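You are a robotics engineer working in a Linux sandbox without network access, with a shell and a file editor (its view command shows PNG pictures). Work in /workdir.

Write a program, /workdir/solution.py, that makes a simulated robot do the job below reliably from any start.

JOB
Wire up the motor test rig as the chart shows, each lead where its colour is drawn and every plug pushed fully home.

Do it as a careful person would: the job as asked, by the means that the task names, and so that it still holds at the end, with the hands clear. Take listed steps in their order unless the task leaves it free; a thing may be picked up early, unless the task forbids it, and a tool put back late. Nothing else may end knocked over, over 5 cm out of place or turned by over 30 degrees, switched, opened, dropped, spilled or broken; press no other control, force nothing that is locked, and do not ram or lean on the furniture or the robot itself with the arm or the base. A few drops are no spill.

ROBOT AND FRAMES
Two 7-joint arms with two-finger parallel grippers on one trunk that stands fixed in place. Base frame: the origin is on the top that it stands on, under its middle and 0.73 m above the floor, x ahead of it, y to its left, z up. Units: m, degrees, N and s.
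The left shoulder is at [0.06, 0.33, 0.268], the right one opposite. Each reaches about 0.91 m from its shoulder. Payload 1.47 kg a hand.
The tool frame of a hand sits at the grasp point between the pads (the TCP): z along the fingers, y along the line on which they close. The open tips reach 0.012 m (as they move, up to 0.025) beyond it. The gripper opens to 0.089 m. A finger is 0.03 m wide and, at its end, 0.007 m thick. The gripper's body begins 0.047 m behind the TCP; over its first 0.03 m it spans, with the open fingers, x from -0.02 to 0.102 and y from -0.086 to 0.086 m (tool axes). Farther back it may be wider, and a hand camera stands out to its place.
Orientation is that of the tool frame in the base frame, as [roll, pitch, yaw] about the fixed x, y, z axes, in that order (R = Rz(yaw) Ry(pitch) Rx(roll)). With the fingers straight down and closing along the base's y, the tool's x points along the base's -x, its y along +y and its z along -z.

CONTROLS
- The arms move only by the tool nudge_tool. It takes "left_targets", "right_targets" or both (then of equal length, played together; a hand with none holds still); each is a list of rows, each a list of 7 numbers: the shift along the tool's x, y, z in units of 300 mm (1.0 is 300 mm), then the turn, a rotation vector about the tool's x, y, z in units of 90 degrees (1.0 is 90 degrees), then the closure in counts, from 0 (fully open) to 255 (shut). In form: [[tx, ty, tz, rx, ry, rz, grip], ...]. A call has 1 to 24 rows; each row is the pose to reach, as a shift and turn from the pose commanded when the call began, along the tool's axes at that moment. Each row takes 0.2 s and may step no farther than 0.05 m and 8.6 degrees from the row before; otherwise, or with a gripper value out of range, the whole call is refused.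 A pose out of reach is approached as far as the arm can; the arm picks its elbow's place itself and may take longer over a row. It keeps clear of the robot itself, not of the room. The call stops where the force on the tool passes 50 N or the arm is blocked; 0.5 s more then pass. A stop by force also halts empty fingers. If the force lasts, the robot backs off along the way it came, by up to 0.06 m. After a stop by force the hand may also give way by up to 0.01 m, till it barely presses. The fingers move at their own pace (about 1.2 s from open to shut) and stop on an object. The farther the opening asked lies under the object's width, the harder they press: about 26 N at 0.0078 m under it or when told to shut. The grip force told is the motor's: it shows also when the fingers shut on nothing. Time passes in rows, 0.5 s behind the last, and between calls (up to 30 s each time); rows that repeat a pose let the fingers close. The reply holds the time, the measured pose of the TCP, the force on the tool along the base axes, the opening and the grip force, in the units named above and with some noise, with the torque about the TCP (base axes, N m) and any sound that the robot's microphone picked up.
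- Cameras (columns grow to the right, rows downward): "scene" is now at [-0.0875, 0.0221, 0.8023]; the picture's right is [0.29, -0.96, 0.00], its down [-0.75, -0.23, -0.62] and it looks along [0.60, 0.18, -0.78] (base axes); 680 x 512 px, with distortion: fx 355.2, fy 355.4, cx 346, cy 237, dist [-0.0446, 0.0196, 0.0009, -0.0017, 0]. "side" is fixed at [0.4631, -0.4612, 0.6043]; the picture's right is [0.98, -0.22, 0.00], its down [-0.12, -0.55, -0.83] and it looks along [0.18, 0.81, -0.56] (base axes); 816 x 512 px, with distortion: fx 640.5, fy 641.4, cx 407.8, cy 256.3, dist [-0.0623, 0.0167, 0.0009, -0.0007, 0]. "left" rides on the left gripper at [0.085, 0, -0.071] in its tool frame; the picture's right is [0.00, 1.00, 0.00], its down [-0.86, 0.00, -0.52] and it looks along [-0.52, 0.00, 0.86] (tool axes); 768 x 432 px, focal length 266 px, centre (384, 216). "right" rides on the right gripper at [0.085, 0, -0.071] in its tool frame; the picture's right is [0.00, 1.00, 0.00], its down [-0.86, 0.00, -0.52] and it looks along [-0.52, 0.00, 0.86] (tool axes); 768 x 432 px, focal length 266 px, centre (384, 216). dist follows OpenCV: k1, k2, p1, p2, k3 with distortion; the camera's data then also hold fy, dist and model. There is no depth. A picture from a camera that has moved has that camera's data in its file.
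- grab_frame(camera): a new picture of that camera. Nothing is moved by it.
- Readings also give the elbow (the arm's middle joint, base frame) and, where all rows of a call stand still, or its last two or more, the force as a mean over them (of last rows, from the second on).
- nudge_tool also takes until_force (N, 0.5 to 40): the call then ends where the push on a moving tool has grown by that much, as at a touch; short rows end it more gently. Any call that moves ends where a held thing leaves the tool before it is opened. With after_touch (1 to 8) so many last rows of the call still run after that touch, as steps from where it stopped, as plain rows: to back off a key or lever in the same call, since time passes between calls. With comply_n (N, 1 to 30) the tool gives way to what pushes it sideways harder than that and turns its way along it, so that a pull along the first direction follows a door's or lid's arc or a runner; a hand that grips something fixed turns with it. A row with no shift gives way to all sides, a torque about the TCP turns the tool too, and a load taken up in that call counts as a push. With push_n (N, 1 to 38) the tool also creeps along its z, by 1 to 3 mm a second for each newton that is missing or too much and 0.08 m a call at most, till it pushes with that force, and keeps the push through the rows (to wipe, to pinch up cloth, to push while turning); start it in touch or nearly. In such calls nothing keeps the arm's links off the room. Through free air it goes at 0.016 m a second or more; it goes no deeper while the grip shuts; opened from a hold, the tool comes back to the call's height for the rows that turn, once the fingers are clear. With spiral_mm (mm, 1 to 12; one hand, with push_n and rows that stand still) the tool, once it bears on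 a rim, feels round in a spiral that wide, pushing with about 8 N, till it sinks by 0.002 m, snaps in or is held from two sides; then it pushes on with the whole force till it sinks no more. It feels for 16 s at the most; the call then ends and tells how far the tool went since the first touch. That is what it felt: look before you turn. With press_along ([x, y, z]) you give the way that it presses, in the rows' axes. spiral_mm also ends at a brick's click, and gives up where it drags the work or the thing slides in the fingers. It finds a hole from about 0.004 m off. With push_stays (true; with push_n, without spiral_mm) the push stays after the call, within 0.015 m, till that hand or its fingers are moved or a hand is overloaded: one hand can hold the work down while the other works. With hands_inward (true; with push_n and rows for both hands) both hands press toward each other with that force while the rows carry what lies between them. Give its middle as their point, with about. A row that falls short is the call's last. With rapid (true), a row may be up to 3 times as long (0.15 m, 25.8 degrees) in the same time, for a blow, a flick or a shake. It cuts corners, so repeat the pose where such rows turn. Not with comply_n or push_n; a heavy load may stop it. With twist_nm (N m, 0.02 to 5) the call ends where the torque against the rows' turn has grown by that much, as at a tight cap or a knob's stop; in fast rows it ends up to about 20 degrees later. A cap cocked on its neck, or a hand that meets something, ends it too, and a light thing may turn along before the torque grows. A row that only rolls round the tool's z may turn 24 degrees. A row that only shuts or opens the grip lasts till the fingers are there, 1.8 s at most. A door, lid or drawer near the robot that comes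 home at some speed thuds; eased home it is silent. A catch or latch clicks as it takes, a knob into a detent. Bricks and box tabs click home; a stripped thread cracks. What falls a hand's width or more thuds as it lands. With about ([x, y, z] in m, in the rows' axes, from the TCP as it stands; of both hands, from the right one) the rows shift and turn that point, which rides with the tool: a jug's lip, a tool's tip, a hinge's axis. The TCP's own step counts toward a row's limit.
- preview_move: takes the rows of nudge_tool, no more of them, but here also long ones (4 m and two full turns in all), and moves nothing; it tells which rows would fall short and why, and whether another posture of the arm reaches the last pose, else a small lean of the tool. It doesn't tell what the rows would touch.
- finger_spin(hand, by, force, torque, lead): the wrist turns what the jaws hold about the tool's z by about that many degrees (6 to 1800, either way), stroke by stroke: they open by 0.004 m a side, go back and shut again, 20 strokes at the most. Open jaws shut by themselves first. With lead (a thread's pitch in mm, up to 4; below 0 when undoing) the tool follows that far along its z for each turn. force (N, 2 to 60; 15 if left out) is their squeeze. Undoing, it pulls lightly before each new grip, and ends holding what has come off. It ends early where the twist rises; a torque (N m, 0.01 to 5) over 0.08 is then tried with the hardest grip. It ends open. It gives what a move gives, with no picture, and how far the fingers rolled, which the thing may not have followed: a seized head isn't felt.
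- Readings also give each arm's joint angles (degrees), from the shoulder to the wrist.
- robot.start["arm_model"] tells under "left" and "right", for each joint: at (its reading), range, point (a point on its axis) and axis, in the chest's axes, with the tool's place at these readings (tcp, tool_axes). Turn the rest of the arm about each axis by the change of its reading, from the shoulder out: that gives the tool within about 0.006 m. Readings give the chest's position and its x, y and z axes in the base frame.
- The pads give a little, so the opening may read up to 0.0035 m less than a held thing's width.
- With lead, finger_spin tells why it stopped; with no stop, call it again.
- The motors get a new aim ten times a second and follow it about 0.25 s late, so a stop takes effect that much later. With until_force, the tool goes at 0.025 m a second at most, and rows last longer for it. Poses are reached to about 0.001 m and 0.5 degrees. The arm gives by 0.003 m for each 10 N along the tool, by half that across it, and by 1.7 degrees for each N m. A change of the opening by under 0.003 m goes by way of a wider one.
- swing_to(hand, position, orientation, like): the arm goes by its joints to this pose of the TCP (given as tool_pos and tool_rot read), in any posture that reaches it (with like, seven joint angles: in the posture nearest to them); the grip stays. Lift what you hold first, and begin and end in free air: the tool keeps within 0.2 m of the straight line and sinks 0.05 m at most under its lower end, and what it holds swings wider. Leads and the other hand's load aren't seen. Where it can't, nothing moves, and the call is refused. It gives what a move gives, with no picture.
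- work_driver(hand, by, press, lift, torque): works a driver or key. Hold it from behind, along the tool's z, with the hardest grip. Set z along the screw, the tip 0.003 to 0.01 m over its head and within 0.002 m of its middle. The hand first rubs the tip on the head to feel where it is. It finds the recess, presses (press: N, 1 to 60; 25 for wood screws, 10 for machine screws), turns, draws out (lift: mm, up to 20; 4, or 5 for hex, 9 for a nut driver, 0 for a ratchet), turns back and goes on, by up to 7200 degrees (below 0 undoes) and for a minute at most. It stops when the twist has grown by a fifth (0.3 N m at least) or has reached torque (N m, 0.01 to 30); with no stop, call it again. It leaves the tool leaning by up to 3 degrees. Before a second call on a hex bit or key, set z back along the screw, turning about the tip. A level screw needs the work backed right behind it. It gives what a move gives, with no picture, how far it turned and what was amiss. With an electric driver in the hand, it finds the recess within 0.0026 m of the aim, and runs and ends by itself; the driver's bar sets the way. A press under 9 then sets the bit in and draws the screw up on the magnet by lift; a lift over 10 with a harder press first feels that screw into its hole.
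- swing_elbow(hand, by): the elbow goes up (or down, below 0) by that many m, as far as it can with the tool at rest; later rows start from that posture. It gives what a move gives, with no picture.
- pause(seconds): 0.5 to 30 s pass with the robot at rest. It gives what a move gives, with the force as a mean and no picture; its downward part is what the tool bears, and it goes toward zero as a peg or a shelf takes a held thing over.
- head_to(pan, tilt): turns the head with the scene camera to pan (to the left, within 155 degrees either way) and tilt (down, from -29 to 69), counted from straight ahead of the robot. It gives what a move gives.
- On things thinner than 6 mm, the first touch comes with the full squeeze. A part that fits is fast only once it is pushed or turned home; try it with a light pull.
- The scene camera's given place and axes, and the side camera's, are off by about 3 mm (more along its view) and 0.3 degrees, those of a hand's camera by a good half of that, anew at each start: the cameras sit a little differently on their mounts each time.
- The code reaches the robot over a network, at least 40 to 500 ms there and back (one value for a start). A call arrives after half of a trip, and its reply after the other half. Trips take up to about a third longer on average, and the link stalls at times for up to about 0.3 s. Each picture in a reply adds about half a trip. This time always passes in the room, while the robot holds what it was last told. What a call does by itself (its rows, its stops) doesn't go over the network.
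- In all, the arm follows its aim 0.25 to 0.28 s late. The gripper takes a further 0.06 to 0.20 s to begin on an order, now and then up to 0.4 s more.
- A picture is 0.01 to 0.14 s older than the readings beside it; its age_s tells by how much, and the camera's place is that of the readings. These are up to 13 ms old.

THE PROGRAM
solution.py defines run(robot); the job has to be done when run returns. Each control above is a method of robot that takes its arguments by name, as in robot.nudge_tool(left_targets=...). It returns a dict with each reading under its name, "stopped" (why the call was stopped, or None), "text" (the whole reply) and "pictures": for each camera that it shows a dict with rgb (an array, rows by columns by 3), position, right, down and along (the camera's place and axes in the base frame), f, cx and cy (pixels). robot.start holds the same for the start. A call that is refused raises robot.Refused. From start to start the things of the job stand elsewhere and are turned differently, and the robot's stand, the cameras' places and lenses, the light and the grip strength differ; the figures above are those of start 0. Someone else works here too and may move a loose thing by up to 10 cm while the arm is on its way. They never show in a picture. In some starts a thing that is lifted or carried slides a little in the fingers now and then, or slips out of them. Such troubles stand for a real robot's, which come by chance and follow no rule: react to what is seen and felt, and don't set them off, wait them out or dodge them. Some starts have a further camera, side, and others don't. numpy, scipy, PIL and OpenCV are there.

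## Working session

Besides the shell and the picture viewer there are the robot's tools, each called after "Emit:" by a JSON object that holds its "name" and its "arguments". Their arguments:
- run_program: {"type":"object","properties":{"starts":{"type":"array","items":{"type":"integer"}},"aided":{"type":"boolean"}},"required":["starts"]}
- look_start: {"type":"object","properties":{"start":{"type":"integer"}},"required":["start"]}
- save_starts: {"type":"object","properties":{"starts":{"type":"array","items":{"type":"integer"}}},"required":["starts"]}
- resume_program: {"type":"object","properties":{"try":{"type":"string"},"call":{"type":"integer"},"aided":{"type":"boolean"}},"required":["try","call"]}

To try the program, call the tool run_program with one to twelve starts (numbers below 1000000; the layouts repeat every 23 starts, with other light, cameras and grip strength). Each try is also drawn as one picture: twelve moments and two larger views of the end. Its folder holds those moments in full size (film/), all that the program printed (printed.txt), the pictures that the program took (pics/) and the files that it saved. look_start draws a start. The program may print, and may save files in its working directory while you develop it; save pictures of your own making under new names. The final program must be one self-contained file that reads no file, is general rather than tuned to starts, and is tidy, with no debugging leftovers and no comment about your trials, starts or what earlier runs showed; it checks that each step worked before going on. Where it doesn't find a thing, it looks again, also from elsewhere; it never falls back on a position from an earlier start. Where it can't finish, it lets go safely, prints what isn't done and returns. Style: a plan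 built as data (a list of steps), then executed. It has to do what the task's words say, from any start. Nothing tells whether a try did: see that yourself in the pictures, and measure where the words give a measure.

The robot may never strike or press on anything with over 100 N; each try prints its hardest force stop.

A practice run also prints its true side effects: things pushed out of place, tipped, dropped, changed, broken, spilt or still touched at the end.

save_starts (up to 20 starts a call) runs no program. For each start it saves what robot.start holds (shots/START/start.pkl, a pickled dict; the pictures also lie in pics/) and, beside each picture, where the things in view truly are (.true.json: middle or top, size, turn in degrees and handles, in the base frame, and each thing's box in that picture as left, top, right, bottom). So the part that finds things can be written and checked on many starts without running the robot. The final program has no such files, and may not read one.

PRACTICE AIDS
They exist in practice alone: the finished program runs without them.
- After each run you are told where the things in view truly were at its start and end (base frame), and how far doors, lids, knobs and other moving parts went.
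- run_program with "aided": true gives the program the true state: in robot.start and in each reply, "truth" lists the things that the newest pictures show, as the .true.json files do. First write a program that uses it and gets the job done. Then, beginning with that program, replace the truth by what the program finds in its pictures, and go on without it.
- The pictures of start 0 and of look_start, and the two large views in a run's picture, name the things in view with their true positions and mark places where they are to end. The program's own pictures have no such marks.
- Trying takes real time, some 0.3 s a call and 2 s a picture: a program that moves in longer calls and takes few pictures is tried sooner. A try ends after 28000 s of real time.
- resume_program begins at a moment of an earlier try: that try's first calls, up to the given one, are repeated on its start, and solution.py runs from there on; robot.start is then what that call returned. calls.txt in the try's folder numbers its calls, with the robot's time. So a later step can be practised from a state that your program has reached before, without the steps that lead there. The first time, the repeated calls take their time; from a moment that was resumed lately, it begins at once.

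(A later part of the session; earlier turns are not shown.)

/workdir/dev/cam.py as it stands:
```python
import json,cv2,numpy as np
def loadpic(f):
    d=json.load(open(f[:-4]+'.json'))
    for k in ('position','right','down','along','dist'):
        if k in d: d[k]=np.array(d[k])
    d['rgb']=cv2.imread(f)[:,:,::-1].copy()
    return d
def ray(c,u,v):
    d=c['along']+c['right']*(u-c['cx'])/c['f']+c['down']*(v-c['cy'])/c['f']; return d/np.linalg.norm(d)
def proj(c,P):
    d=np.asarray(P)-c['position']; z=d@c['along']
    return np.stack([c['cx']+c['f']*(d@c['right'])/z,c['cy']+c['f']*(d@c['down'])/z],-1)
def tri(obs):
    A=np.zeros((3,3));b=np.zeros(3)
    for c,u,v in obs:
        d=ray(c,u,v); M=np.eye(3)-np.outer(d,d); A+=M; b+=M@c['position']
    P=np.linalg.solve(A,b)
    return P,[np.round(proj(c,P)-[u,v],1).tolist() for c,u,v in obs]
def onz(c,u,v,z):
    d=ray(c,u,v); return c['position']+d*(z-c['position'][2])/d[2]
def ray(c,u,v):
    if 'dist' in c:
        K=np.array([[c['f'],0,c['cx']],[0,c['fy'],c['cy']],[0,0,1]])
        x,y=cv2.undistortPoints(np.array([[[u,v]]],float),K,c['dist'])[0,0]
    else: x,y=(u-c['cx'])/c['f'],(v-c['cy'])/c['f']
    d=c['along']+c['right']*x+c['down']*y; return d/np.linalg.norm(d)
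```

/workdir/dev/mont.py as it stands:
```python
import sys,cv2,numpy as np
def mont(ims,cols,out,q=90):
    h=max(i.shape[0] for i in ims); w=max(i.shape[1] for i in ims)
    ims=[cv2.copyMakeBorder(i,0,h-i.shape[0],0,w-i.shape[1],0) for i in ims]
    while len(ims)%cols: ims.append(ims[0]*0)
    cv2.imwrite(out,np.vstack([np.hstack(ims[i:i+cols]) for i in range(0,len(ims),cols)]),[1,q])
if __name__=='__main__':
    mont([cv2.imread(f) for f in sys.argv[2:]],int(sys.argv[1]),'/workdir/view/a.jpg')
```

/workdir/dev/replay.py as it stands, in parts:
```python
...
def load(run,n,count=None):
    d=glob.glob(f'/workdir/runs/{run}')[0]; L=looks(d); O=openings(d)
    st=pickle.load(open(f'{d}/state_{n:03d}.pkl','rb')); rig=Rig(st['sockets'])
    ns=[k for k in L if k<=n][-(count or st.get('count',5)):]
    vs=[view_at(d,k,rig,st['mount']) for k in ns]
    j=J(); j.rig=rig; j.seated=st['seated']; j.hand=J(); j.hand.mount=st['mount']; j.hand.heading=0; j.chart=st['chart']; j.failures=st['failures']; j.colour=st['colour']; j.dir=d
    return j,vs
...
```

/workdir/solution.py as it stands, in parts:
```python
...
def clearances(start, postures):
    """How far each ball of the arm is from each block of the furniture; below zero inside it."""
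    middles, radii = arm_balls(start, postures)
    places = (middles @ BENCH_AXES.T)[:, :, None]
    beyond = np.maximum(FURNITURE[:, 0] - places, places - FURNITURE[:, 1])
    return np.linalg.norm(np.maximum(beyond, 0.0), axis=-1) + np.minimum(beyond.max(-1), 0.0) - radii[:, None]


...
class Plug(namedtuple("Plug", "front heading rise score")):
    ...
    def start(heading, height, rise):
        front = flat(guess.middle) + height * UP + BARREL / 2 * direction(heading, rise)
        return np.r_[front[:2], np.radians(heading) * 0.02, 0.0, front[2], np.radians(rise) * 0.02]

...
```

View /workdir/runs/038_start72/film.png

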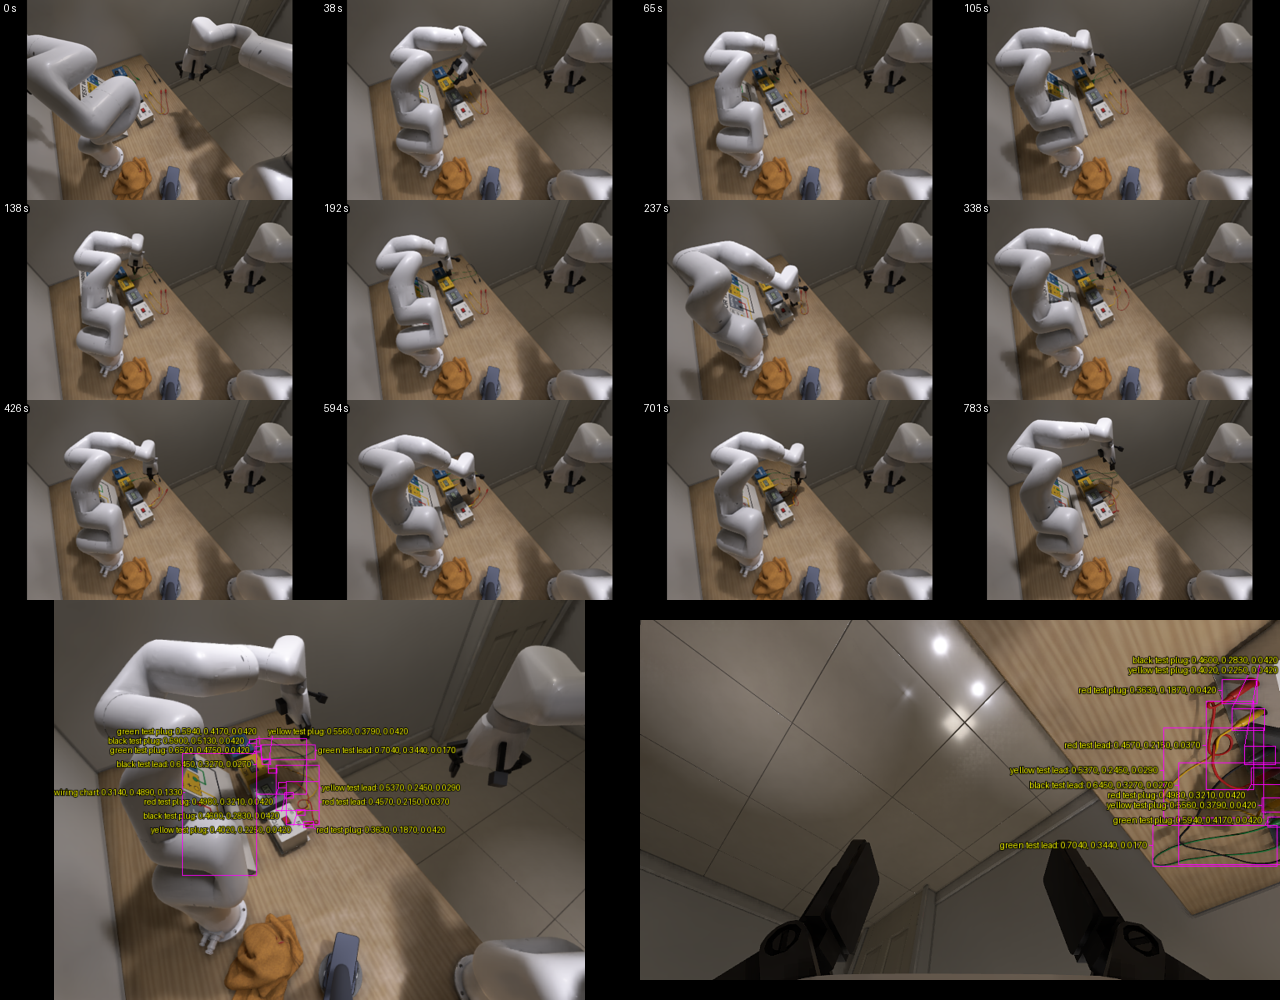

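View /workdir/runs/038_start68/film.png

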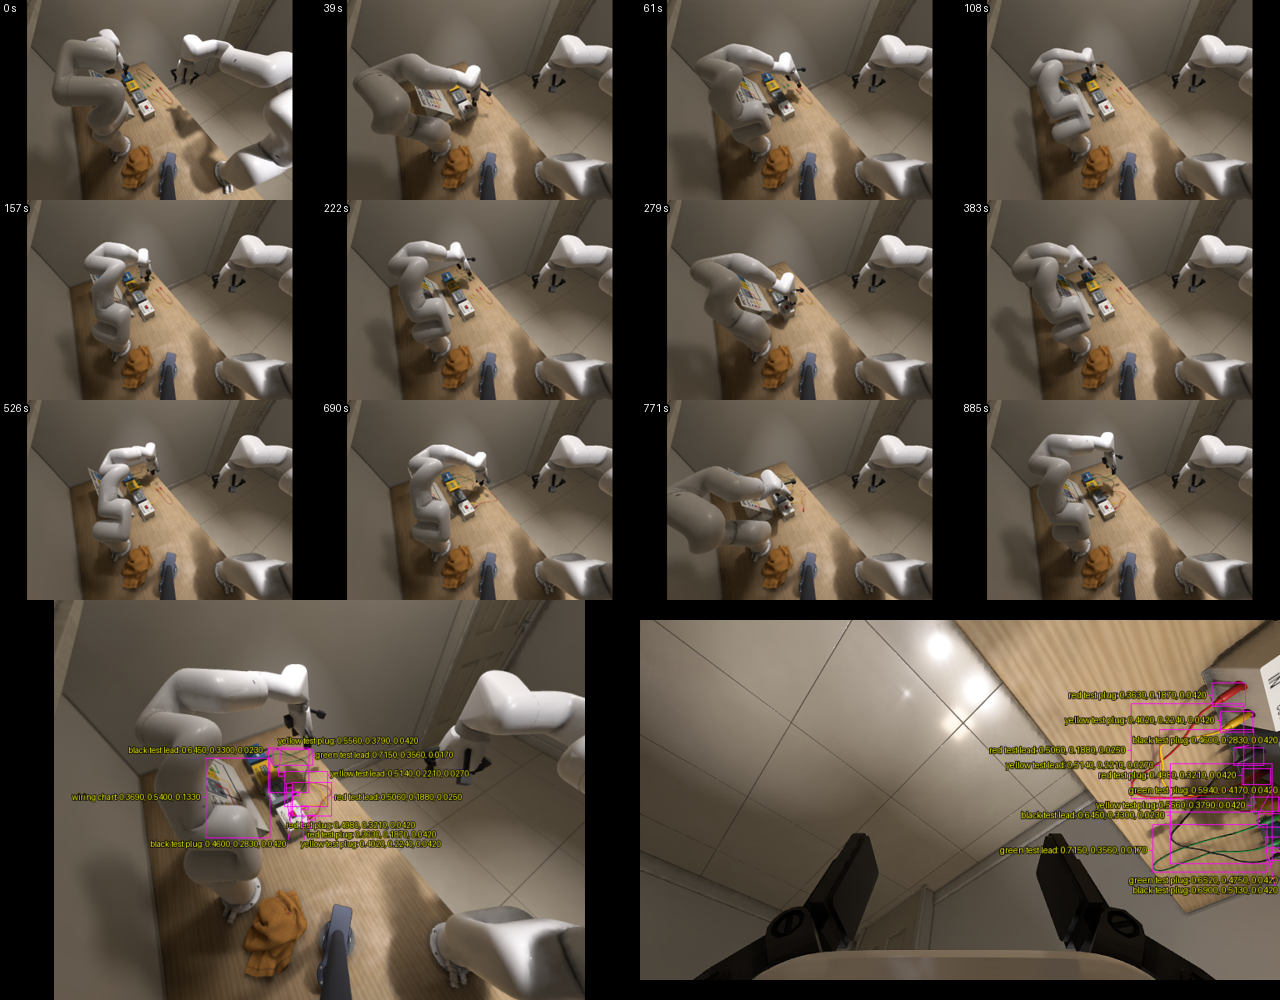

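Emit:
{"name": "run_program", "arguments": {"starts": [81,82,83,84,85,86,87,88,89,90,92,94]}}

```text
start 81: the program ran to its end; ended at 728 s after 483 calls; force stops 0; side effects: none; picture: runs/039_start81/film.png
truly, at the start (base frame, m): red test lead middle [0.504, 0.139, 0.002]; red test plug middle [0.613, 0.179, 0.006], turned -140.0 degrees; red test plug middle [0.591, 0.215, 0.006], turned 178.0 degrees; yellow test lead middle [0.391, 0.145, 0.002]; yellow test plug middle [0.498, 0.191, 0.006], turned -130.0 degrees; yellow test plug middle [0.475, 0.226, 0.006], turned -160.0 degrees; green test lead middle [0.657, 0.416, 0.002]; green test plug middle [0.593, 0.296, 0.006], turned 65.0 degrees; green test plug middle [0.559, 0.321, 0.006], turned 52.0 degrees; black test lead middle [0.763, 0.427, 0.002]; black test plug middle [0.676, 0.322, 0.006], turned 54.0 degrees; black test plug middle [0.648, 0.353, 0.006], turned 41.0 degrees; wiring chart middle [0.36, 0.514, 0.133], turned 40.0 degrees
truly, at the end (base frame, m): red test lead middle [0.497, 0.177, 0.023]; red test plug middle [0.498, 0.321, 0.042], turned 13.0 degrees; red test plug middle [0.364, 0.187, 0.042], turned 100.0 degrees; yellow test lead middle [0.545, 0.232, 0.021]; yellow test plug middle [0.556, 0.379, 0.042], turned -149.0 degrees; yellow test plug middle [0.402, 0.225, 0.042], turned -130.0 degrees; green test lead middle [0.718, 0.423, 0.018]; green test plug middle [0.594, 0.417, 0.042], turned -144.0 degrees; green test plug middle [0.652, 0.475, 0.042], turned 48.0 degrees; black test lead middle [0.645, 0.329, 0.023]; black test plug middle [0.46, 0.283, 0.042], turned -142.0 degrees; black test plug middle [0.69, 0.513, 0.042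], turned -139.0 degrees; wiring chart middle [0.36, 0.514, 0.133], turned 40.0 degrees
Trying to wire the green lead: the lead is caught.
All eight plugs are home, as the chart shows.

start 82: the program ran to its end; ended at 636 s after 386 calls; force stops 0; side effects: none; picture: runs/039_start82/film.png
truly, at the start (base frame, m): red test lead middle [0.54, 0.118, 0.003]; red test plug middle [0.631, 0.189, 0.006], turned -50.0 degrees; red test plug middle [0.601, 0.218, 0.006], turned -47.0 degrees; yellow test lead middle [0.502, 0.157, 0.003]; yellow test plug middle [0.566, 0.253, 0.006], turned 152.0 degrees; yellow test plug middle [0.532, 0.268, 0.006], turned 171.0 degrees; green test lead middle [0.7, 0.474, 0.002]; green test plug middle [0.637, 0.353, 0.006], turned 66.0 degrees; green test plug middle [0.604, 0.378, 0.006], turned 53.0 degrees; black test lead middle [0.754, 0.39, 0.002]; black test plug middle [0.698, 0.267, 0.006], turned 69.0 degrees; black test plug middle [0.663, 0.29, 0.006], turned 56.0 degrees; wiring chart middle [0.365, 0.499, 0.133], turned 46.0 degrees
truly, at the end (base frame, m): red test lead middle [0.497, 0.18, 0.023]; red test plug middle [0.498, 0.321, 0.042], turned -127.0 degrees; red test plug middle [0.364, 0.187, 0.042], turned -139.0 degrees; yellow test lead middle [0.546, 0.233, 0.022]; yellow test plug middle [0.556, 0.379, 0.042], turned 51.0 degrees; yellow test plug middle [0.402, 0.225, 0.042], turned 65.0 degrees; green test lead middle [0.709, 0.349, 0.016]; green test plug middle [0.594, 0.417, 0.042], turned -136.0 degrees; green test plug middle [0.652, 0.475, 0.042], turned 33.0 degrees; black test lead middle [0.646, 0.329, 0.023]; black test plug middle [0.46, 0.283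, 0.042], turned -151.0 degrees; black test plug middle [0.69, 0.513, 0.042], turned -134.0 degrees; wiring chart middle [0.365, 0.499, 0.133], turned 46.0 degrees
All eight plugs are home, as the chart shows.

start 83: the program ran to its end; ended at 748 s after 451 calls; force stops 0; side effects: none; picture: runs/039_start83/film.png
truly, at the start (base frame, m): red test lead middle [0.417, 0.113, 0.003]; red test plug middle [0.537, 0.123, 0.006], turned -155.0 degrees; red test plug middle [0.518, 0.159, 0.006], turned 11.0 degrees; yellow test lead middle [0.45, 0.198, 0.004]; yellow test plug middle [0.542, 0.267, 0.006], turned -49.0 degrees; yellow test plug middle [0.512, 0.297, 0.006], turned -51.0 degrees; green test lead middle [0.668, 0.337, 0.003]; green test plug middle [0.62, 0.211, 0.006], turned 60.0 degrees; green test plug middle [0.583, 0.232, 0.006], turned 90.0 degrees; black test lead middle [0.767, 0.433, 0.002]; black test plug middle [0.682, 0.327, 0.006], turned 62.0 degrees; black test plug middle [0.654, 0.358, 0.006], turned 60.0 degrees; wiring chart middle [0.329, 0.534, 0.133], turned 61.0 degrees
truly, at the end (base frame, m): red test lead middle [0.463, 0.216, 0.033]; red test plug middle [0.498, 0.321, 0.042], turned 73.0 degrees; red test plug middle [0.364, 0.187, 0.042], turned 46.0 degrees; yellow test lead middle [0.539, 0.239, 0.02]; yellow test plug middle [0.556, 0.379, 0.042], turned -36.0 degrees; yellow test plug middle [0.402, 0.225, 0.042], turned -135.0 degrees; green test lead middle [0.666, 0.344, 0.016]; green test plug middle [0.594, 0.417, 0.042], turned -133.0 degrees; green test plug middle [0.652, 0.475, 0.042], turned 29.0 degrees; black test lead middle [0.645, 0.327, 0.023]; black test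 plug middle [0.46, 0.283, 0.042], turned -92.0 degrees; black test plug middle [0.69, 0.513, 0.042], turned -135.0 degrees; wiring chart middle [0.329, 0.534, 0.133], turned 61.0 degrees
All eight plugs are home, as the chart shows.

start 84: the program ran to its end; ended at 565 s after 362 calls; force stops 0; side effects: none; picture: runs/039_start84/film.png
truly, at the start (base frame, m): red test lead middle [0.399, 0.06, 0.002]; red test plug middle [0.506, 0.106, 0.006], turned -137.0 degrees; red test plug middle [0.482, 0.141, 0.006], turned -178.0 degrees; yellow test lead middle [0.396, 0.177, 0.002]; yellow test plug middle [0.501, 0.219, 0.006], turned -142.0 degrees; yellow test plug middle [0.483, 0.257, 0.006], turned -160.0 degrees; green test lead middle [0.661, 0.349, 0.002]; green test plug middle [0.625, 0.26, 0.006], turned -64.0 degrees; green test plug middle [0.558, 0.23, 0.006], turned 56.0 degrees; black test lead middle [0.751, 0.383, 0.003]; black test plug middle [0.677, 0.269, 0.006], turned -3.0 degrees; black test plug middle [0.64, 0.304, 0.006], turned 156.0 degrees; wiring chart middle [0.337, 0.514, 0.133], turned 36.0 degrees
truly, at the end (base frame, m): red test lead middle [0.502, 0.181, 0.023]; red test plug middle [0.498, 0.321, 0.042], turned 127.0 degrees; red test plug middle [0.364, 0.187, 0.042], turned -129.0 degrees; yellow test lead middle [0.549, 0.236, 0.022]; yellow test plug middle [0.556, 0.379, 0.042], turned -136.0 degrees; yellow test plug middle [0.402, 0.225, 0.042], turned -142.0 degrees; green test lead middle [0.709, 0.404, 0.016]; green test plug middle [0.594, 0.417, 0.042], turned 148.0 degrees; green test plug middle [0.652, 0.475, 0.042], turned 23.0 degrees; black test lead middle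 [0.652, 0.338, 0.023]; black test plug middle [0.46, 0.283, 0.042], turned -145.0 degrees; black test plug middle [0.69, 0.513, 0.042], turned -62.0 degrees; wiring chart middle [0.337, 0.514, 0.133], turned 36.0 degrees
All eight plugs are home, as the chart shows.

start 85: the program ran to its end; ended at 752 s after 485 calls; force stops 0; side effects: none; picture: runs/039_start85/film.png
truly, at the start (base frame, m): red test lead middle [0.563, 0.101, 0.002]; red test plug middle [0.633, 0.194, 0.006], turned -86.0 degrees; red test plug middle [0.595, 0.213, 0.006], turned -142.0 degrees; yellow test lead middle [0.498, 0.169, 0.002]; yellow test plug middle [0.573, 0.257, 0.006], turned -103.0 degrees; yellow test plug middle [0.536, 0.278, 0.006], turned -134.0 degrees; green test lead middle [0.708, 0.486, 0.003]; green test plug middle [0.642, 0.37, 0.006], turned 54.0 degrees; green test plug middle [0.608, 0.395, 0.006], turned 55.0 degrees; black test lead middle [0.77, 0.395, 0.002]; black test plug middle [0.719, 0.269, 0.006], turned 71.0 degrees; black test plug middle [0.683, 0.291, 0.006], turned 58.0 degrees; wiring chart middle [0.301, 0.512, 0.133], turned 43.0 degrees
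truly, at the end (base frame, m): red test lead middle [0.5, 0.183, 0.022]; red test plug middle [0.498, 0.321, 0.042], turned -126.0 degrees; red test plug middle [0.363, 0.186, 0.042], turned 105.0 degrees; yellow test lead middle [0.547, 0.233, 0.021]; yellow test plug middle [0.556, 0.379, 0.042], turned -122.0 degrees; yellow test plug middle [0.402, 0.225, 0.042], turned -123.0 degrees; green test lead middle [0.716, 0.358, 0.017]; green test plug middle [0.594, 0.417, 0.042], turned -118.0 degrees; green test plug middle [0.652, 0.475, 0.042], turned -102.0 degrees; black test lead middle [0.646, 0.329, 0.024]; black test plug middle [0.46, 0.283, 0.042], turned -121.0 degrees; black test plug middle [0.69, 0.513, 0.042], turned 9.0 degrees; wiring chart middle [0.301, 0.512, 0.133], turned 43.0 degrees
All eight plugs are home, as the chart shows.

start 86: the program ran to its end; ended at 816 s after 486 calls; force stops 0; side effects: none; picture: runs/039_start86/film.png
truly, at the start (base frame, m): red test lead middle [0.415, 0.105, 0.002]; red test plug middle [0.51, 0.172, 0.006], turned -133.0 degrees; red test plug middle [0.479, 0.201, 0.006], turned -176.0 degrees; yellow test lead middle [0.483, 0.174, 0.003]; yellow test plug middle [0.571, 0.247, 0.006], turned -96.0 degrees; yellow test plug middle [0.539, 0.274, 0.006], turned -131.0 degrees; green test lead middle [0.763, 0.418, 0.002]; green test plug middle [0.641, 0.358, 0.006], turned 30.0 degrees; green test plug middle [0.629, 0.398, 0.006], turned 17.0 degrees; black test lead middle [0.751, 0.312, 0.002]; black test plug middle [0.67, 0.203, 0.006], turned 57.0 degrees; black test plug middle [0.64, 0.233, 0.006], turned 44.0 degrees; wiring chart middle [0.403, 0.557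, 0.133], turned 43.0 degrees
truly, at the end (base frame, m): red test lead middle [0.504, 0.194, 0.026]; red test plug middle [0.498, 0.321, 0.042], turned 35.0 degrees; red test plug middle [0.363, 0.187, 0.042], turned -136.0 degrees; yellow test lead middle [0.543, 0.229, 0.021]; yellow test plug middle [0.556, 0.379, 0.042], turned -119.0 degrees; yellow test plug middle [0.402, 0.225, 0.042], turned -131.0 degrees; green test lead middle [0.712, 0.351, 0.016]; green test plug middle [0.594, 0.417, 0.042], turned -140.0 degrees; green test plug middle [0.652, 0.475, 0.042], turned 42.0 degrees; black test lead middle [0.646, 0.329, 0.023]; black test plug middle [0.46, 0.283, 0.042], turned 48.0 degrees; black test plug middle [0.69, 0.513, 0.042], turned 45.0 degrees; wiring chart middle [0.403, 0.557, 0.133], turned 43.0 degrees
Trying to wire the red lead: the plug didn't snap home.
All eight plugs are home, as the chart shows.

start 87: the program ran to its end; ended at 608 s after 406 calls; force stops 0; side effects: none; picture: runs/039_start87/film.png
truly, at the start (base frame, m): red test lead middle [0.471, 0.075, 0.002]; red test plug middle [0.562, 0.147, 0.006], turned -122.0 degrees; red test plug middle [0.531, 0.174, 0.006], turned -164.0 degrees; yellow test lead middle [0.425, 0.157, 0.002]; yellow test plug middle [0.522, 0.22, 0.006], turned -120.0 degrees; yellow test plug middle [0.493, 0.251, 0.006], turned -151.0 degrees; green test lead middle [0.646, 0.396, 0.002]; green test plug middle [0.575, 0.28, 0.006], turned 62.0 degrees; green test plug middle [0.543, 0.307, 0.006], turned 49.0 degrees; black test lead middle [0.743, 0.317, 0.002]; black test plug middle [0.636, 0.234, 0.006], turned 41.0 degrees; black test plug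 middle [0.615, 0.27, 0.006], turned 28.0 degrees; wiring chart middle [0.317, 0.507, 0.133], turned 32.0 degrees
truly, at the end (base frame, m): red test lead middle [0.502, 0.186, 0.024]; red test plug middle [0.498, 0.321, 0.042], turned -134.0 degrees; red test plug middle [0.363, 0.187, 0.042], turned 106.0 degrees; yellow test lead middle [0.547, 0.235, 0.019]; yellow test plug middle [0.556, 0.379, 0.042], turned 110.0 degrees; yellow test plug middle [0.402, 0.225, 0.042], turned -129.0 degrees; green test lead middle [0.723, 0.385, 0.018]; green test plug middle [0.594, 0.417, 0.042], turned -151.0 degrees; green test plug middle [0.652, 0.475, 0.042], turned 45.0 degrees; black test lead middle [0.646, 0.329, 0.023]; black test plug middle [0.46, 0.283, 0.042], turned -138.0 degrees; black test plug middle [0.69, 0.513, 0.042], turned 78.0 degrees; wiring chart middle [0.317, 0.507, 0.133], turned 32.0 degrees
Trying to wire the red lead: something lies under the fingers.
All eight plugs are home, as the chart shows.

start 88: the program ran to its end; ended at 810 s after 418 calls; force stops 0; side effects: none; picture: runs/039_start88/film.png
truly, at the start (base frame, m): red test lead middle [0.411, 0.094, 0.002]; red test plug middle [0.505, 0.162, 0.006], turned -124.0 degrees; red test plug middle [0.475, 0.191, 0.006], turned -166.0 degrees; yellow test lead middle [0.549, 0.132, 0.002]; yellow test plug middle [0.6, 0.236, 0.006], turned -89.0 degrees; yellow test plug middle [0.56, 0.247, 0.006], turned -120.0 degrees; green test lead middle [0.76, 0.432, 0.004]; green test plug middle [0.65, 0.355, 0.006], turned -152.0 degrees; green test plug middle [0.629, 0.391, 0.006], turned 147.0 degrees; black test lead middle [0.745, 0.42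, 0.003]; black test plug middle [0.706, 0.29, 0.006], turned 146.0 degrees; black test plug middle [0.668, 0.307, 0.006], turned 144.0 degrees; wiring chart middle [0.358, 0.529, 0.133], turned 38.0 degrees
truly, at the end (base frame, m): red test lead middle [0.503, 0.181, 0.023]; red test plug middle [0.498, 0.321, 0.042], turned -132.0 degrees; red test plug middle [0.363, 0.187, 0.042], turned -164.0 degrees; yellow test lead middle [0.547, 0.234, 0.019]; yellow test plug middle [0.556, 0.379, 0.042], turned -101.0 degrees; yellow test plug middle [0.402, 0.225, 0.042], turned -89.0 degrees; green test lead middle [0.677, 0.358, 0.021]; green test plug middle [0.594, 0.417, 0.042], turned -127.0 degrees; green test plug middle [0.652, 0.475, 0.042], turned 43.0 degrees; black test lead middle [0.64, 0.333, 0.024]; black test plug middle [0.46, 0.283, 0.042], turned 27.0 degrees; black test plug middle [0.69, 0.513, 0.042], turned -161.0 degrees; wiring chart middle [0.358, 0.529, 0.133], turned 38.0 degrees
Trying to wire the red lead: something lies under the fingers.
All eight plugs are home, as the chart shows.

start 89: the program ran to its end; ended at 628 s after 385 calls; force stops 0; side effects: none; picture: runs/039_start89/film.png
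truly, at the start (base frame, m): red test lead middle [0.462, 0.089, 0.002]; red test plug middle [0.574, 0.122, 0.006], turned -144.0 degrees; red test plug middle [0.554, 0.16, 0.006], turned 175.0 degrees; yellow test lead middle [0.377, 0.116, 0.002]; yellow test plug middle [0.484, 0.16, 0.006], turned -131.0 degrees; yellow test plug middle [0.462, 0.195, 0.006], turned -162.0 degrees; green test lead middle [0.651, 0.328, 0.002]; green test plug middle [0.554, 0.229, 0.006], turned 42.0 degrees; green test plug middle [0.539, 0.268, 0.006], turned 6.0 degrees; black test lead middle [0.757, 0.381, 0.002]; black test plug middle [0.703, 0.256, 0.006], turned 70.0 degrees; black test plug middle [0.668, 0.278, 0.006], turned 57.0 degrees; wiring chart middle [0.345, 0.515, 0.133], turned 38.0 degrees
truly, at the end (base frame, m): red test lead middle [0.464, 0.147, 0.023]; red test plug middle [0.463, 0.286, 0.042], turned -152.0 degrees; red test plug middle [0.328, 0.151, 0.042], turned 132.0 degrees; yellow test lead middle [0.512, 0.198, 0.021]; yellow test plug middle [0.52, 0.344, 0.042], turned 59.0 degrees; yellow test plug middle [0.366, 0.189, 0.042], turned 49.0 degrees; green test lead middle [0.693, 0.386, 0.018]; green test plug middle [0.559, 0.382, 0.042], turned -148.0 degrees; green test plug middle [0.617, 0.44, 0.042], turned -136.0 degrees; black test lead middle [0.611, 0.294, 0.023]; black test plug middle [0.424, 0.247, 0.042], turned -160.0 degrees; black test plug middle [0.655, 0.478, 0.042], turned -139.0 degrees; wiring chart middle [0.345, 0.515, 0.133], turned 38.0 degrees
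All eight plugs are home, as the chart shows.

start 90: the program ran to its end; ended at 1095 s after 545 calls; force stops 0; side effects: none; picture: runs/039_start90/film.png
truly, at the start (base frame, m): red test lead middle [0.481, 0.031, 0.002]; red test plug middle [0.57, 0.105, 0.006], turned -121.0 degrees; red test plug middle [0.538, 0.132, 0.006], turned -162.0 degrees; yellow test lead middle [0.357, 0.131, 0.002]; yellow test plug middle [0.466, 0.173, 0.006], turned -132.0 degrees; yellow test plug middle [0.444, 0.208, 0.006], turned -163.0 degrees; green test lead middle [0.679, 0.33, 0.002]; green test plug middle [0.612, 0.223, 0.006], turned -41.0 degrees; green test plug middle [0.569, 0.238, 0.006], turned 36.0 degrees; black test lead middle [0.79, 0.347, 0.003]; black test plug middle [0.674, 0.263, 0.006], turned -43.0 degrees; black test plug middle [0.661, 0.328, 0.006], turned -145.0 degrees; wiring chart middle [0.385, 0.552, 0.133], turned 48.0 degrees
truly, at the end (base frame, m): red test lead middle [0.503, 0.181, 0.023]; red test plug middle [0.498, 0.321, 0.042], turned -178.0 degrees; red test plug middle [0.363, 0.187, 0.042], turned -134.0 degrees; yellow test lead middle [0.547, 0.233, 0.022]; yellow test plug middle [0.556, 0.379, 0.042], turned 159.0 degrees; yellow test plug middle [0.402, 0.225, 0.042], turned -155.0 degrees; green test lead middle [0.683, 0.36, 0.021]; green test plug middle [0.594, 0.417, 0.042], turned 45.0 degrees; green test plug middle [0.652, 0.475, 0.042], turned -124.0 degrees; black test lead middle [0.644, 0.328, 0.024]; black test plug middle [0.46, 0.283, 0.042], turned -134.0 degrees; black test plug middle [0.69, 0.513, 0.042], turned -139.0 degrees; wiring chart middle [0.385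, 0.552, 0.133], turned 48.0 degrees
Trying to wire the green lead: something lies under the fingers.
Trying to wire the green lead: something lies under the fingers.
Trying to wire the yellow lead: the plug didn't snap home.
Trying to wire the yellow lead: something lies under the fingers.
All eight plugs are home, as the chart shows.

start 92: the program ran to its end; ended at 956 s after 535 calls; force stops 0; side effects: none; picture: runs/039_start92/film.png
truly, at the start (base frame, m): red test lead middle [0.423, 0.081, 0.005]; red test plug middle [0.536, 0.098, 0.006], turned 176.0 degrees; red test plug middle [0.525, 0.139, 0.006], turned -154.0 degrees; yellow test lead middle [0.427, 0.08, 0.004]; yellow test plug middle [0.483, 0.181, 0.006], turned 73.0 degrees; yellow test plug middle [0.444, 0.195, 0.006], turned -176.0 degrees; green test lead middle [0.719, 0.436, 0.002]; green test plug middle [0.619, 0.345, 0.006], turned 50.0 degrees; green test plug middle [0.596, 0.38, 0.006], turned 33.0 degrees; black test lead middle [0.638, 0.324, 0.002]; black test plug middle [0.561, 0.225, 0.006], turned 84.0 degrees; black test plug middle [0.524, 0.245, 0.006], turned 44.0 degrees; wiring chart middle [0.337, 0.504, 0.133], turned 46.0 degrees
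truly, at the end (base frame, m): red test lead middle [0.473, 0.153, 0.024]; red test plug middle [0.463, 0.286, 0.042], turned 45.0 degrees; red test plug middle [0.328, 0.151, 0.042], turned -138.0 degrees; yellow test lead middle [0.513, 0.221, 0.018]; yellow test plug middle [0.521, 0.344, 0.042], turned -105.0 degrees; yellow test plug middle [0.366, 0.19, 0.042], turned -127.0 degrees; green test lead middle [0.683, 0.321, 0.019]; green test plug middle [0.559, 0.382, 0.042], turned -113.0 degrees; green test plug middle [0.617, 0.44, 0.042], turned 44.0 degrees; black test lead middle [0.573, 0.307, 0.032]; black test plug middle [0.424, 0.248, 0.042], turned 45.0 degrees; black test plug middle [0.655, 0.478, 0.042], turned -143.0 degrees; wiring chart middle [0.337, 0.504, 0.133], turned 46.0 degrees
All eight plugs are home, as the chart shows.

start 94: the program ran to its end; ended at 714 s after 448 calls; force stops 0; side effects: none; picture: runs/039_start94/film.png
truly, at the start (base frame, m): red test lead middle [0.482, 0.104, 0.002]; red test plug middle [0.586, 0.156, 0.006], turned -134.0 degrees; red test plug middle [0.561, 0.189, 0.006], turned -175.0 degrees; yellow test lead middle [0.408, 0.148, 0.002]; yellow test plug middle [0.51, 0.203, 0.006], turned -124.0 degrees; yellow test plug middle [0.484, 0.236, 0.006], turned -155.0 degrees; green test lead middle [0.7, 0.474, 0.003]; green test plug middle [0.634, 0.365, 0.006], turned -159.0 degrees; green test plug middle [0.596, 0.376, 0.006], turned 60.0 degrees; black test lead middle [0.719, 0.401, 0.003]; black test plug middle [0.681, 0.267, 0.006], turned -7.0 degrees; black test plug middle [0.647, 0.291, 0.006], turned -17.0 degrees; wiring chart middle [0.333, 0.476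, 0.133], turned 47.0 degrees
truly, at the end (base frame, m): red test lead middle [0.503, 0.184, 0.024]; red test plug middle [0.498, 0.321, 0.042], turned -125.0 degrees; red test plug middle [0.364, 0.187, 0.042], turned -136.0 degrees; yellow test lead middle [0.534, 0.223, 0.024]; yellow test plug middle [0.556, 0.378, 0.042], turned 41.0 degrees; yellow test plug middle [0.402, 0.224, 0.042], turned -16.0 degrees; green test lead middle [0.716, 0.41, 0.018]; green test plug middle [0.594, 0.417, 0.042], turned -128.0 degrees; green test plug middle [0.652, 0.475, 0.042], turned 45.0 degrees; black test lead middle [0.65, 0.334, 0.024]; black test plug middle [0.46, 0.283, 0.042], turned -134.0 degrees; black test plug middle [0.69, 0.513, 0.042], turned 34.0 degrees; wiring chart middle [0.333, 0.476, 0.133], turned 47.0 degrees
Trying to wire the red lead: the left hand can't reach its place.
All eight plugs are home, as the chart shows.
```

```bash
cd /workdir && md5sum solution.py backup/solution_final2.py && ls runs/039_start90 && grep -n "open(\|pickle\|json\|truth\|#DEV" solution.py; for d in runs/038_start* runs/039_start*; do n=$(grep -c "^Trying" $d/printed.txt); echo "$d troubles=$n $(tail -1 $d/printed.txt)"; done; cat runs/038_start*/printed.txt runs/039_start*/printed.txt | grep "^Trying" | sed 's/^Trying to wire the [a-z]* lead: //; s/ (stopped.*//' | sort | uniq -c; cat dev/replay2.py | head -50
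```

```text
e9ce8a9623bbbe253b38b24681bb8109  solution.py
e9ce8a9623bbbe253b38b24681bb8109  backup/solution_final2.py
calls.txt
film
film.png
pics
printed.txt
solution.py
runs/038_start68 troubles=2 All eight plugs are home, as the chart shows.
runs/038_start70 troubles=0 All eight plugs are home, as the chart shows.
runs/038_start71 troubles=0 All eight plugs are home, as the chart shows.
runs/038_start72 troubles=1 All eight plugs are home, as the chart shows.
runs/038_start73 troubles=0 All eight plugs are home, as the chart shows.
runs/038_start74 troubles=0 All eight plugs are home, as the chart shows.
runs/038_start75 troubles=0 All eight plugs are home, as the chart shows.
runs/038_start76 troubles=1 All eight plugs are home, as the chart shows.
runs/038_start77 troubles=0 All eight plugs are home, as the chart shows.
runs/038_start78 troubles=0 All eight plugs are home, as the chart shows.
runs/038_start79 troubles=0 All eight plugs are home, as the chart shows.
runs/038_start80 troubles=0 All eight plugs are home, as the chart shows.
runs/039_start81 troubles=1 All eight plugs are home, as the chart shows.
runs/039_start82 troubles=0 All eight plugs are home, as the chart shows.
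runs/039_start83 troubles=0 All eight plugs are home, as the chart shows.
runs/039_start84 troubles=0 All eight plugs are home, as the chart shows.
runs/039_start85 troubles=0 All eight plugs are home, as the chart shows.
runs/039_start86 troubles=1 All eight plugs are home, as the chart shows.
runs/039_start87 troubles=1 All eight plugs are home, as the chart shows.
runs/039_start88 troubles=1 All eight plugs are home, as the chart shows.
runs/039_start89 troubles=0 All eight plugs are home, as the chart shows.
runs/039_start90 troubles=4 All eight plugs are home, as the chart shows.
runs/039_start92 troubles=0 All eight plugs are home, as the chart shows.
runs/039_start94 troubles=1 All eight plugs are home, as the chart shows.
      6 something lies under the fingers.
      2 the lead is caught.
      1 the left hand can't reach its place.
      2 the left hand didn't get through
      2 the plug didn't snap home.
"""Replay of final-build runs (no log): surveys found from the pictures' camera places."""
import sys,glob,time,json,os,pickle,re
sys.path.insert(0,'/workdir/dev')
from cam import loadpic
from mont import mont
os.chdir('/tmp'); exec(open('/workdir/solution.py').read())
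class J: pass
def setup(run):
    d='/workdir/runs/'+run; fs=sorted(glob.glob(d+'/pics/*_left.png'),key=lambda f:int(f.split('/')[-1].split('_')[0]))[1:]
    def tcp(f):
        c=json.load(open(f[:-4]+'.json')); A=np.array([c[k] for k in ('right','down','along')]); return np.array(c['position'])-CAMERA_PLACE@(CAMERA_AXES.T@A)
    P=np.array([tcp(f) for f in fs]); k=int((P[:6,2]>0.25).sum())
    rough=find_rig(View(loadpic(fs[0]),0.089)); rig,mount=measure_sockets(rough,[View(loadpic(f),0.089) for f in fs[k:k+6]])
    L=rig.local(P); S=[]
    for i in range(k+7,len(fs)-4):
        if all(np.linalg.norm(L[i+m]-SURVEY_VIEWS[m][:3])<0.01 for m in range(5)):
            n=9 if i+8<len(fs) and np.linalg.norm(L[i+5]-FURTHER_VIEWS[0][:3])<0.01 else 5
            S.append(fs[i:i+n])
    j=J(); j.rig=rig; j.hand=J(); j.hand.mount=mount; j.hand.heading=0; j.chart=('red','yellow','black','red','yellow','green','green','black'); j.seated=set(); j.failures=[]
    return j,S
def survey_of(j,fs):
    vs=[View(loadpic(f),0.089,j.hand.mount) for f in fs]
    for v in vs: v.solids=[j.rig.solid(b) for b in j.rig.blocks]
    return Survey(j.rig,vs,j.chart)
```

View /workdir/runs/039_start90/film.png

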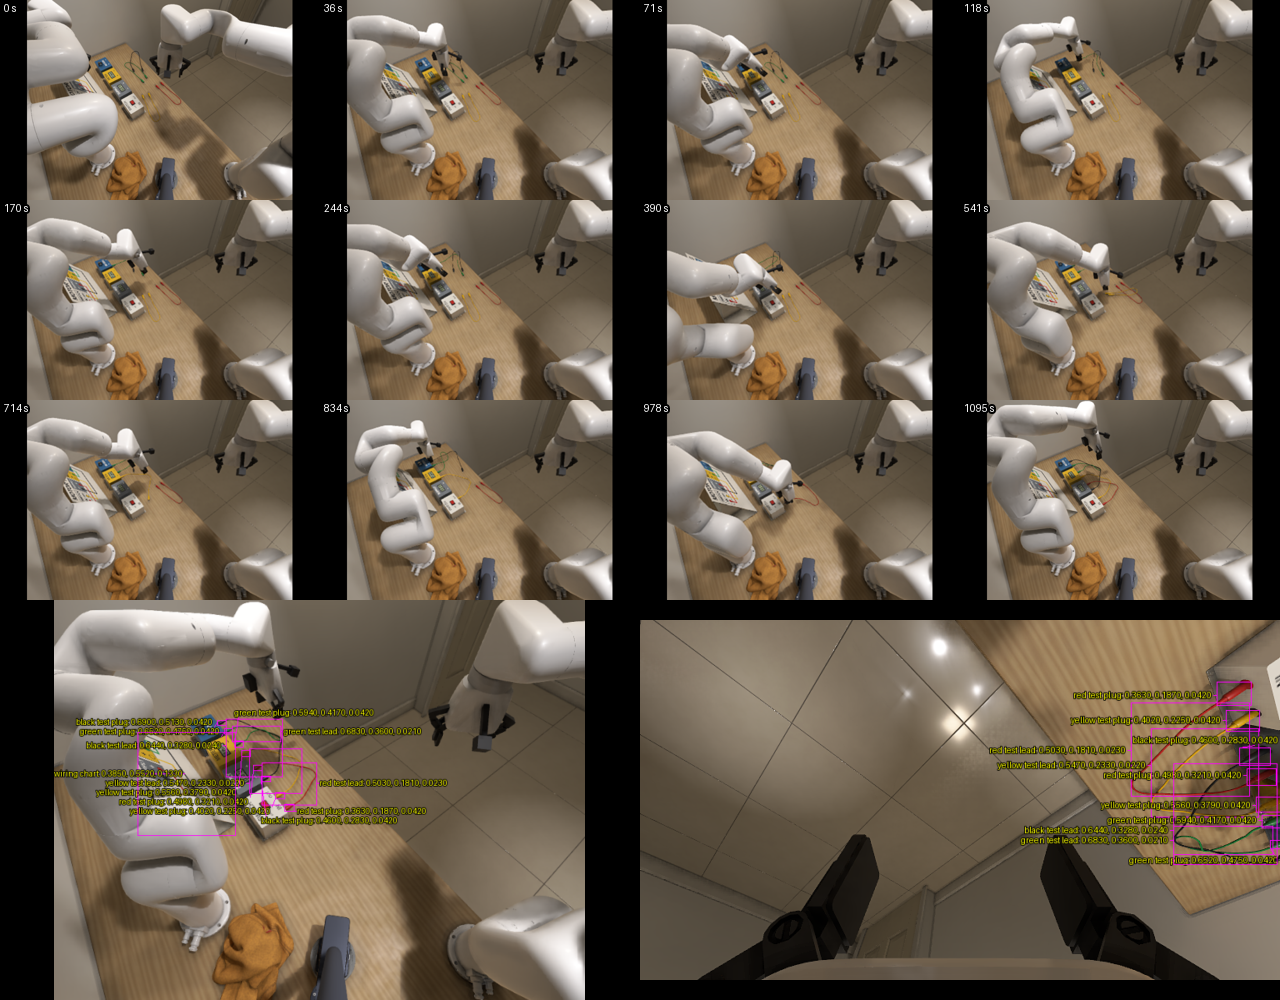

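View /workdir/runs/039_start94/film.png

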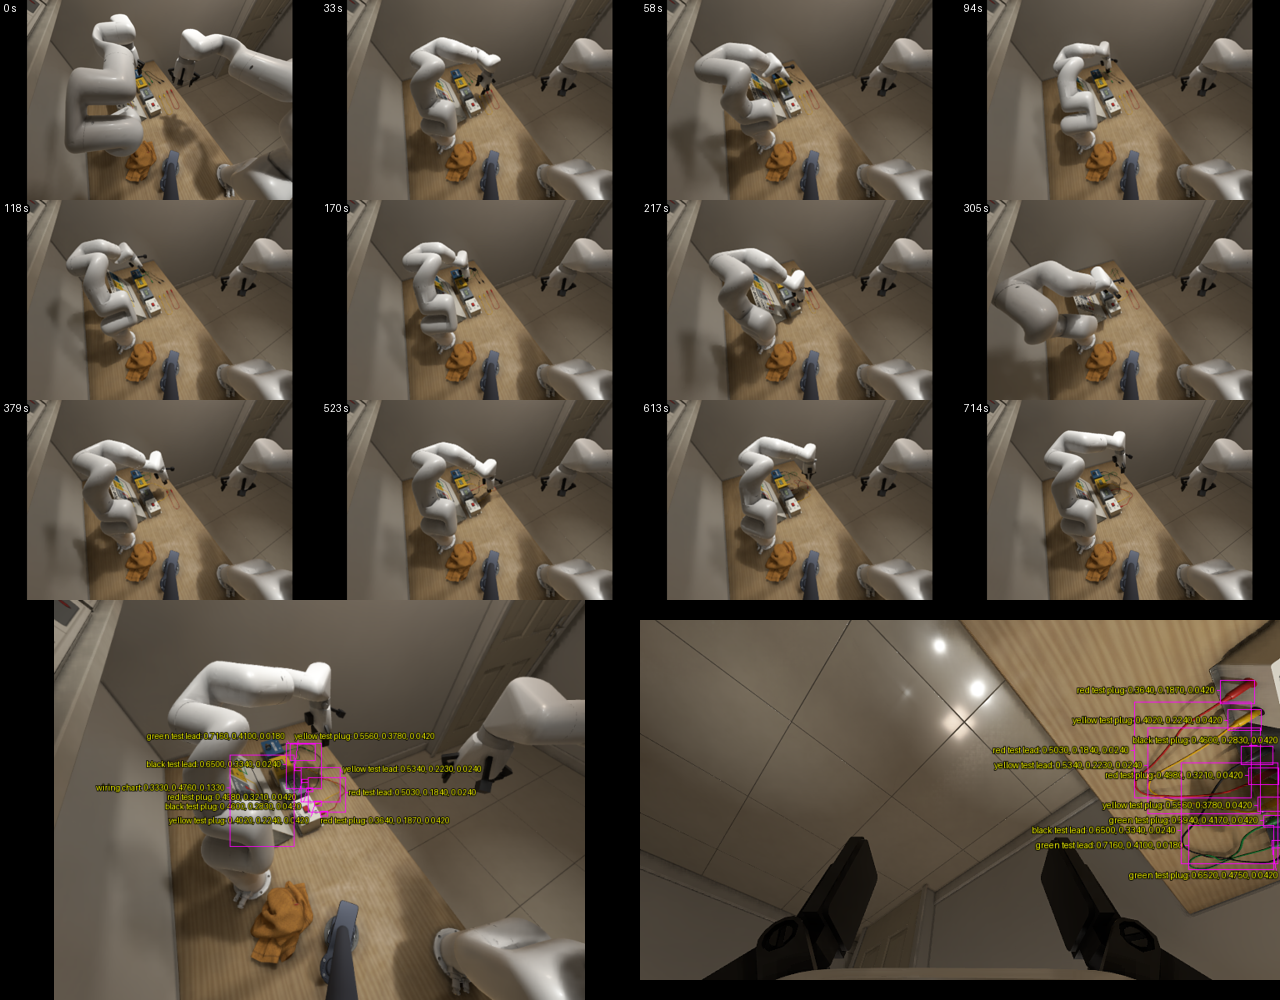

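```bash
cd /workdir && cat > dev/t_arm4.py <<'EOF'
import sys,glob,pickle,re
exec(''.join(open(f'/workdir/src/{f}.py').read() for f in ('a_head','b_arm')))
s=pickle.load(open('/workdir/shots/0/start.pkl','rb'))
for f in sorted(glob.glob('/workdir/runs/030_*/log.txt')):
    if 'start58' in f: continue
    Q=[];N=[];leant=[]
    for l in open(f):
        m=re.match(r'\s+\.(\d+) t\S+ unz \[(.*?)\] h(\S+) J \[(.*?)\]',l)
        if m and int(m[1])>12:
            Q.append([float(x) for x in m[4].split()]+[0,0,0]); N.append(int(m[1]))
            if 'leant' in l or 'blocked' in l: leant.append(int(m[1]))
    Q=np.array(Q); c=clearances(s,Q)[:,:5].min(1)
    k=c[:,0].argmin(); print(f.split('/')[-2],'wall mm',round(1000*c[k,0]),Q[k,:4],'shelf mm',round(1000*c[:,1].min()),'J1 max',Q[:,0].max(),'arm contacts',leant)
EOF
python3 dev/t_arm4.py; md5sum solution.py runs/039_start90/solution.py runs/038_start68/solution.py
```

```text
030_start51 wall mm 110 [  4. -32.  18. 166.] shelf mm 44 J1 max 14.0 arm contacts []
030_start59 wall mm 123 [  5. -25.   8. 162.] shelf mm 45 J1 max 10.0 arm contacts []
030_start60 wall mm 130 [ -0. -25.  13. 162.] shelf mm 46 J1 max 9.0 arm contacts []
030_start61 wall mm 124 [  4. -25.   9. 162.] shelf mm 45 J1 max 9.0 arm contacts []
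030_start62 wall mm 124 [  6. -24.   6. 162.] shelf mm 40 J1 max 24.0 arm contacts []
030_start63 wall mm 124 [  3. -25.   9. 162.] shelf mm 44 J1 max 15.0 arm contacts []
030_start64 wall mm 133 [ -3. -25.  15. 161.] shelf mm 48 J1 max 10.0 arm contacts []
030_start65 wall mm 124 [  7. -24.   6. 162.] shelf mm 47 J1 max 7.0 arm contacts []
030_start66 wall mm 102 [ 11. -31.  11. 167.] shelf mm 44 J1 max 23.0 arm contacts []
030_start67 wall mm 129 [  3. -24.  10. 161.] shelf mm 44 J1 max 4.0 arm contacts []
030_start69 wall mm 101 [ 12. -31.  10. 168.] shelf mm 47 J1 max 12.0 arm contacts []
e9ce8a9623bbbe253b38b24681bb8109  solution.py
e9ce8a9623bbbe253b38b24681bb8109  runs/039_start90/solution.py
e9ce8a9623bbbe253b38b24681bb8109  runs/038_start68/solution.py
```

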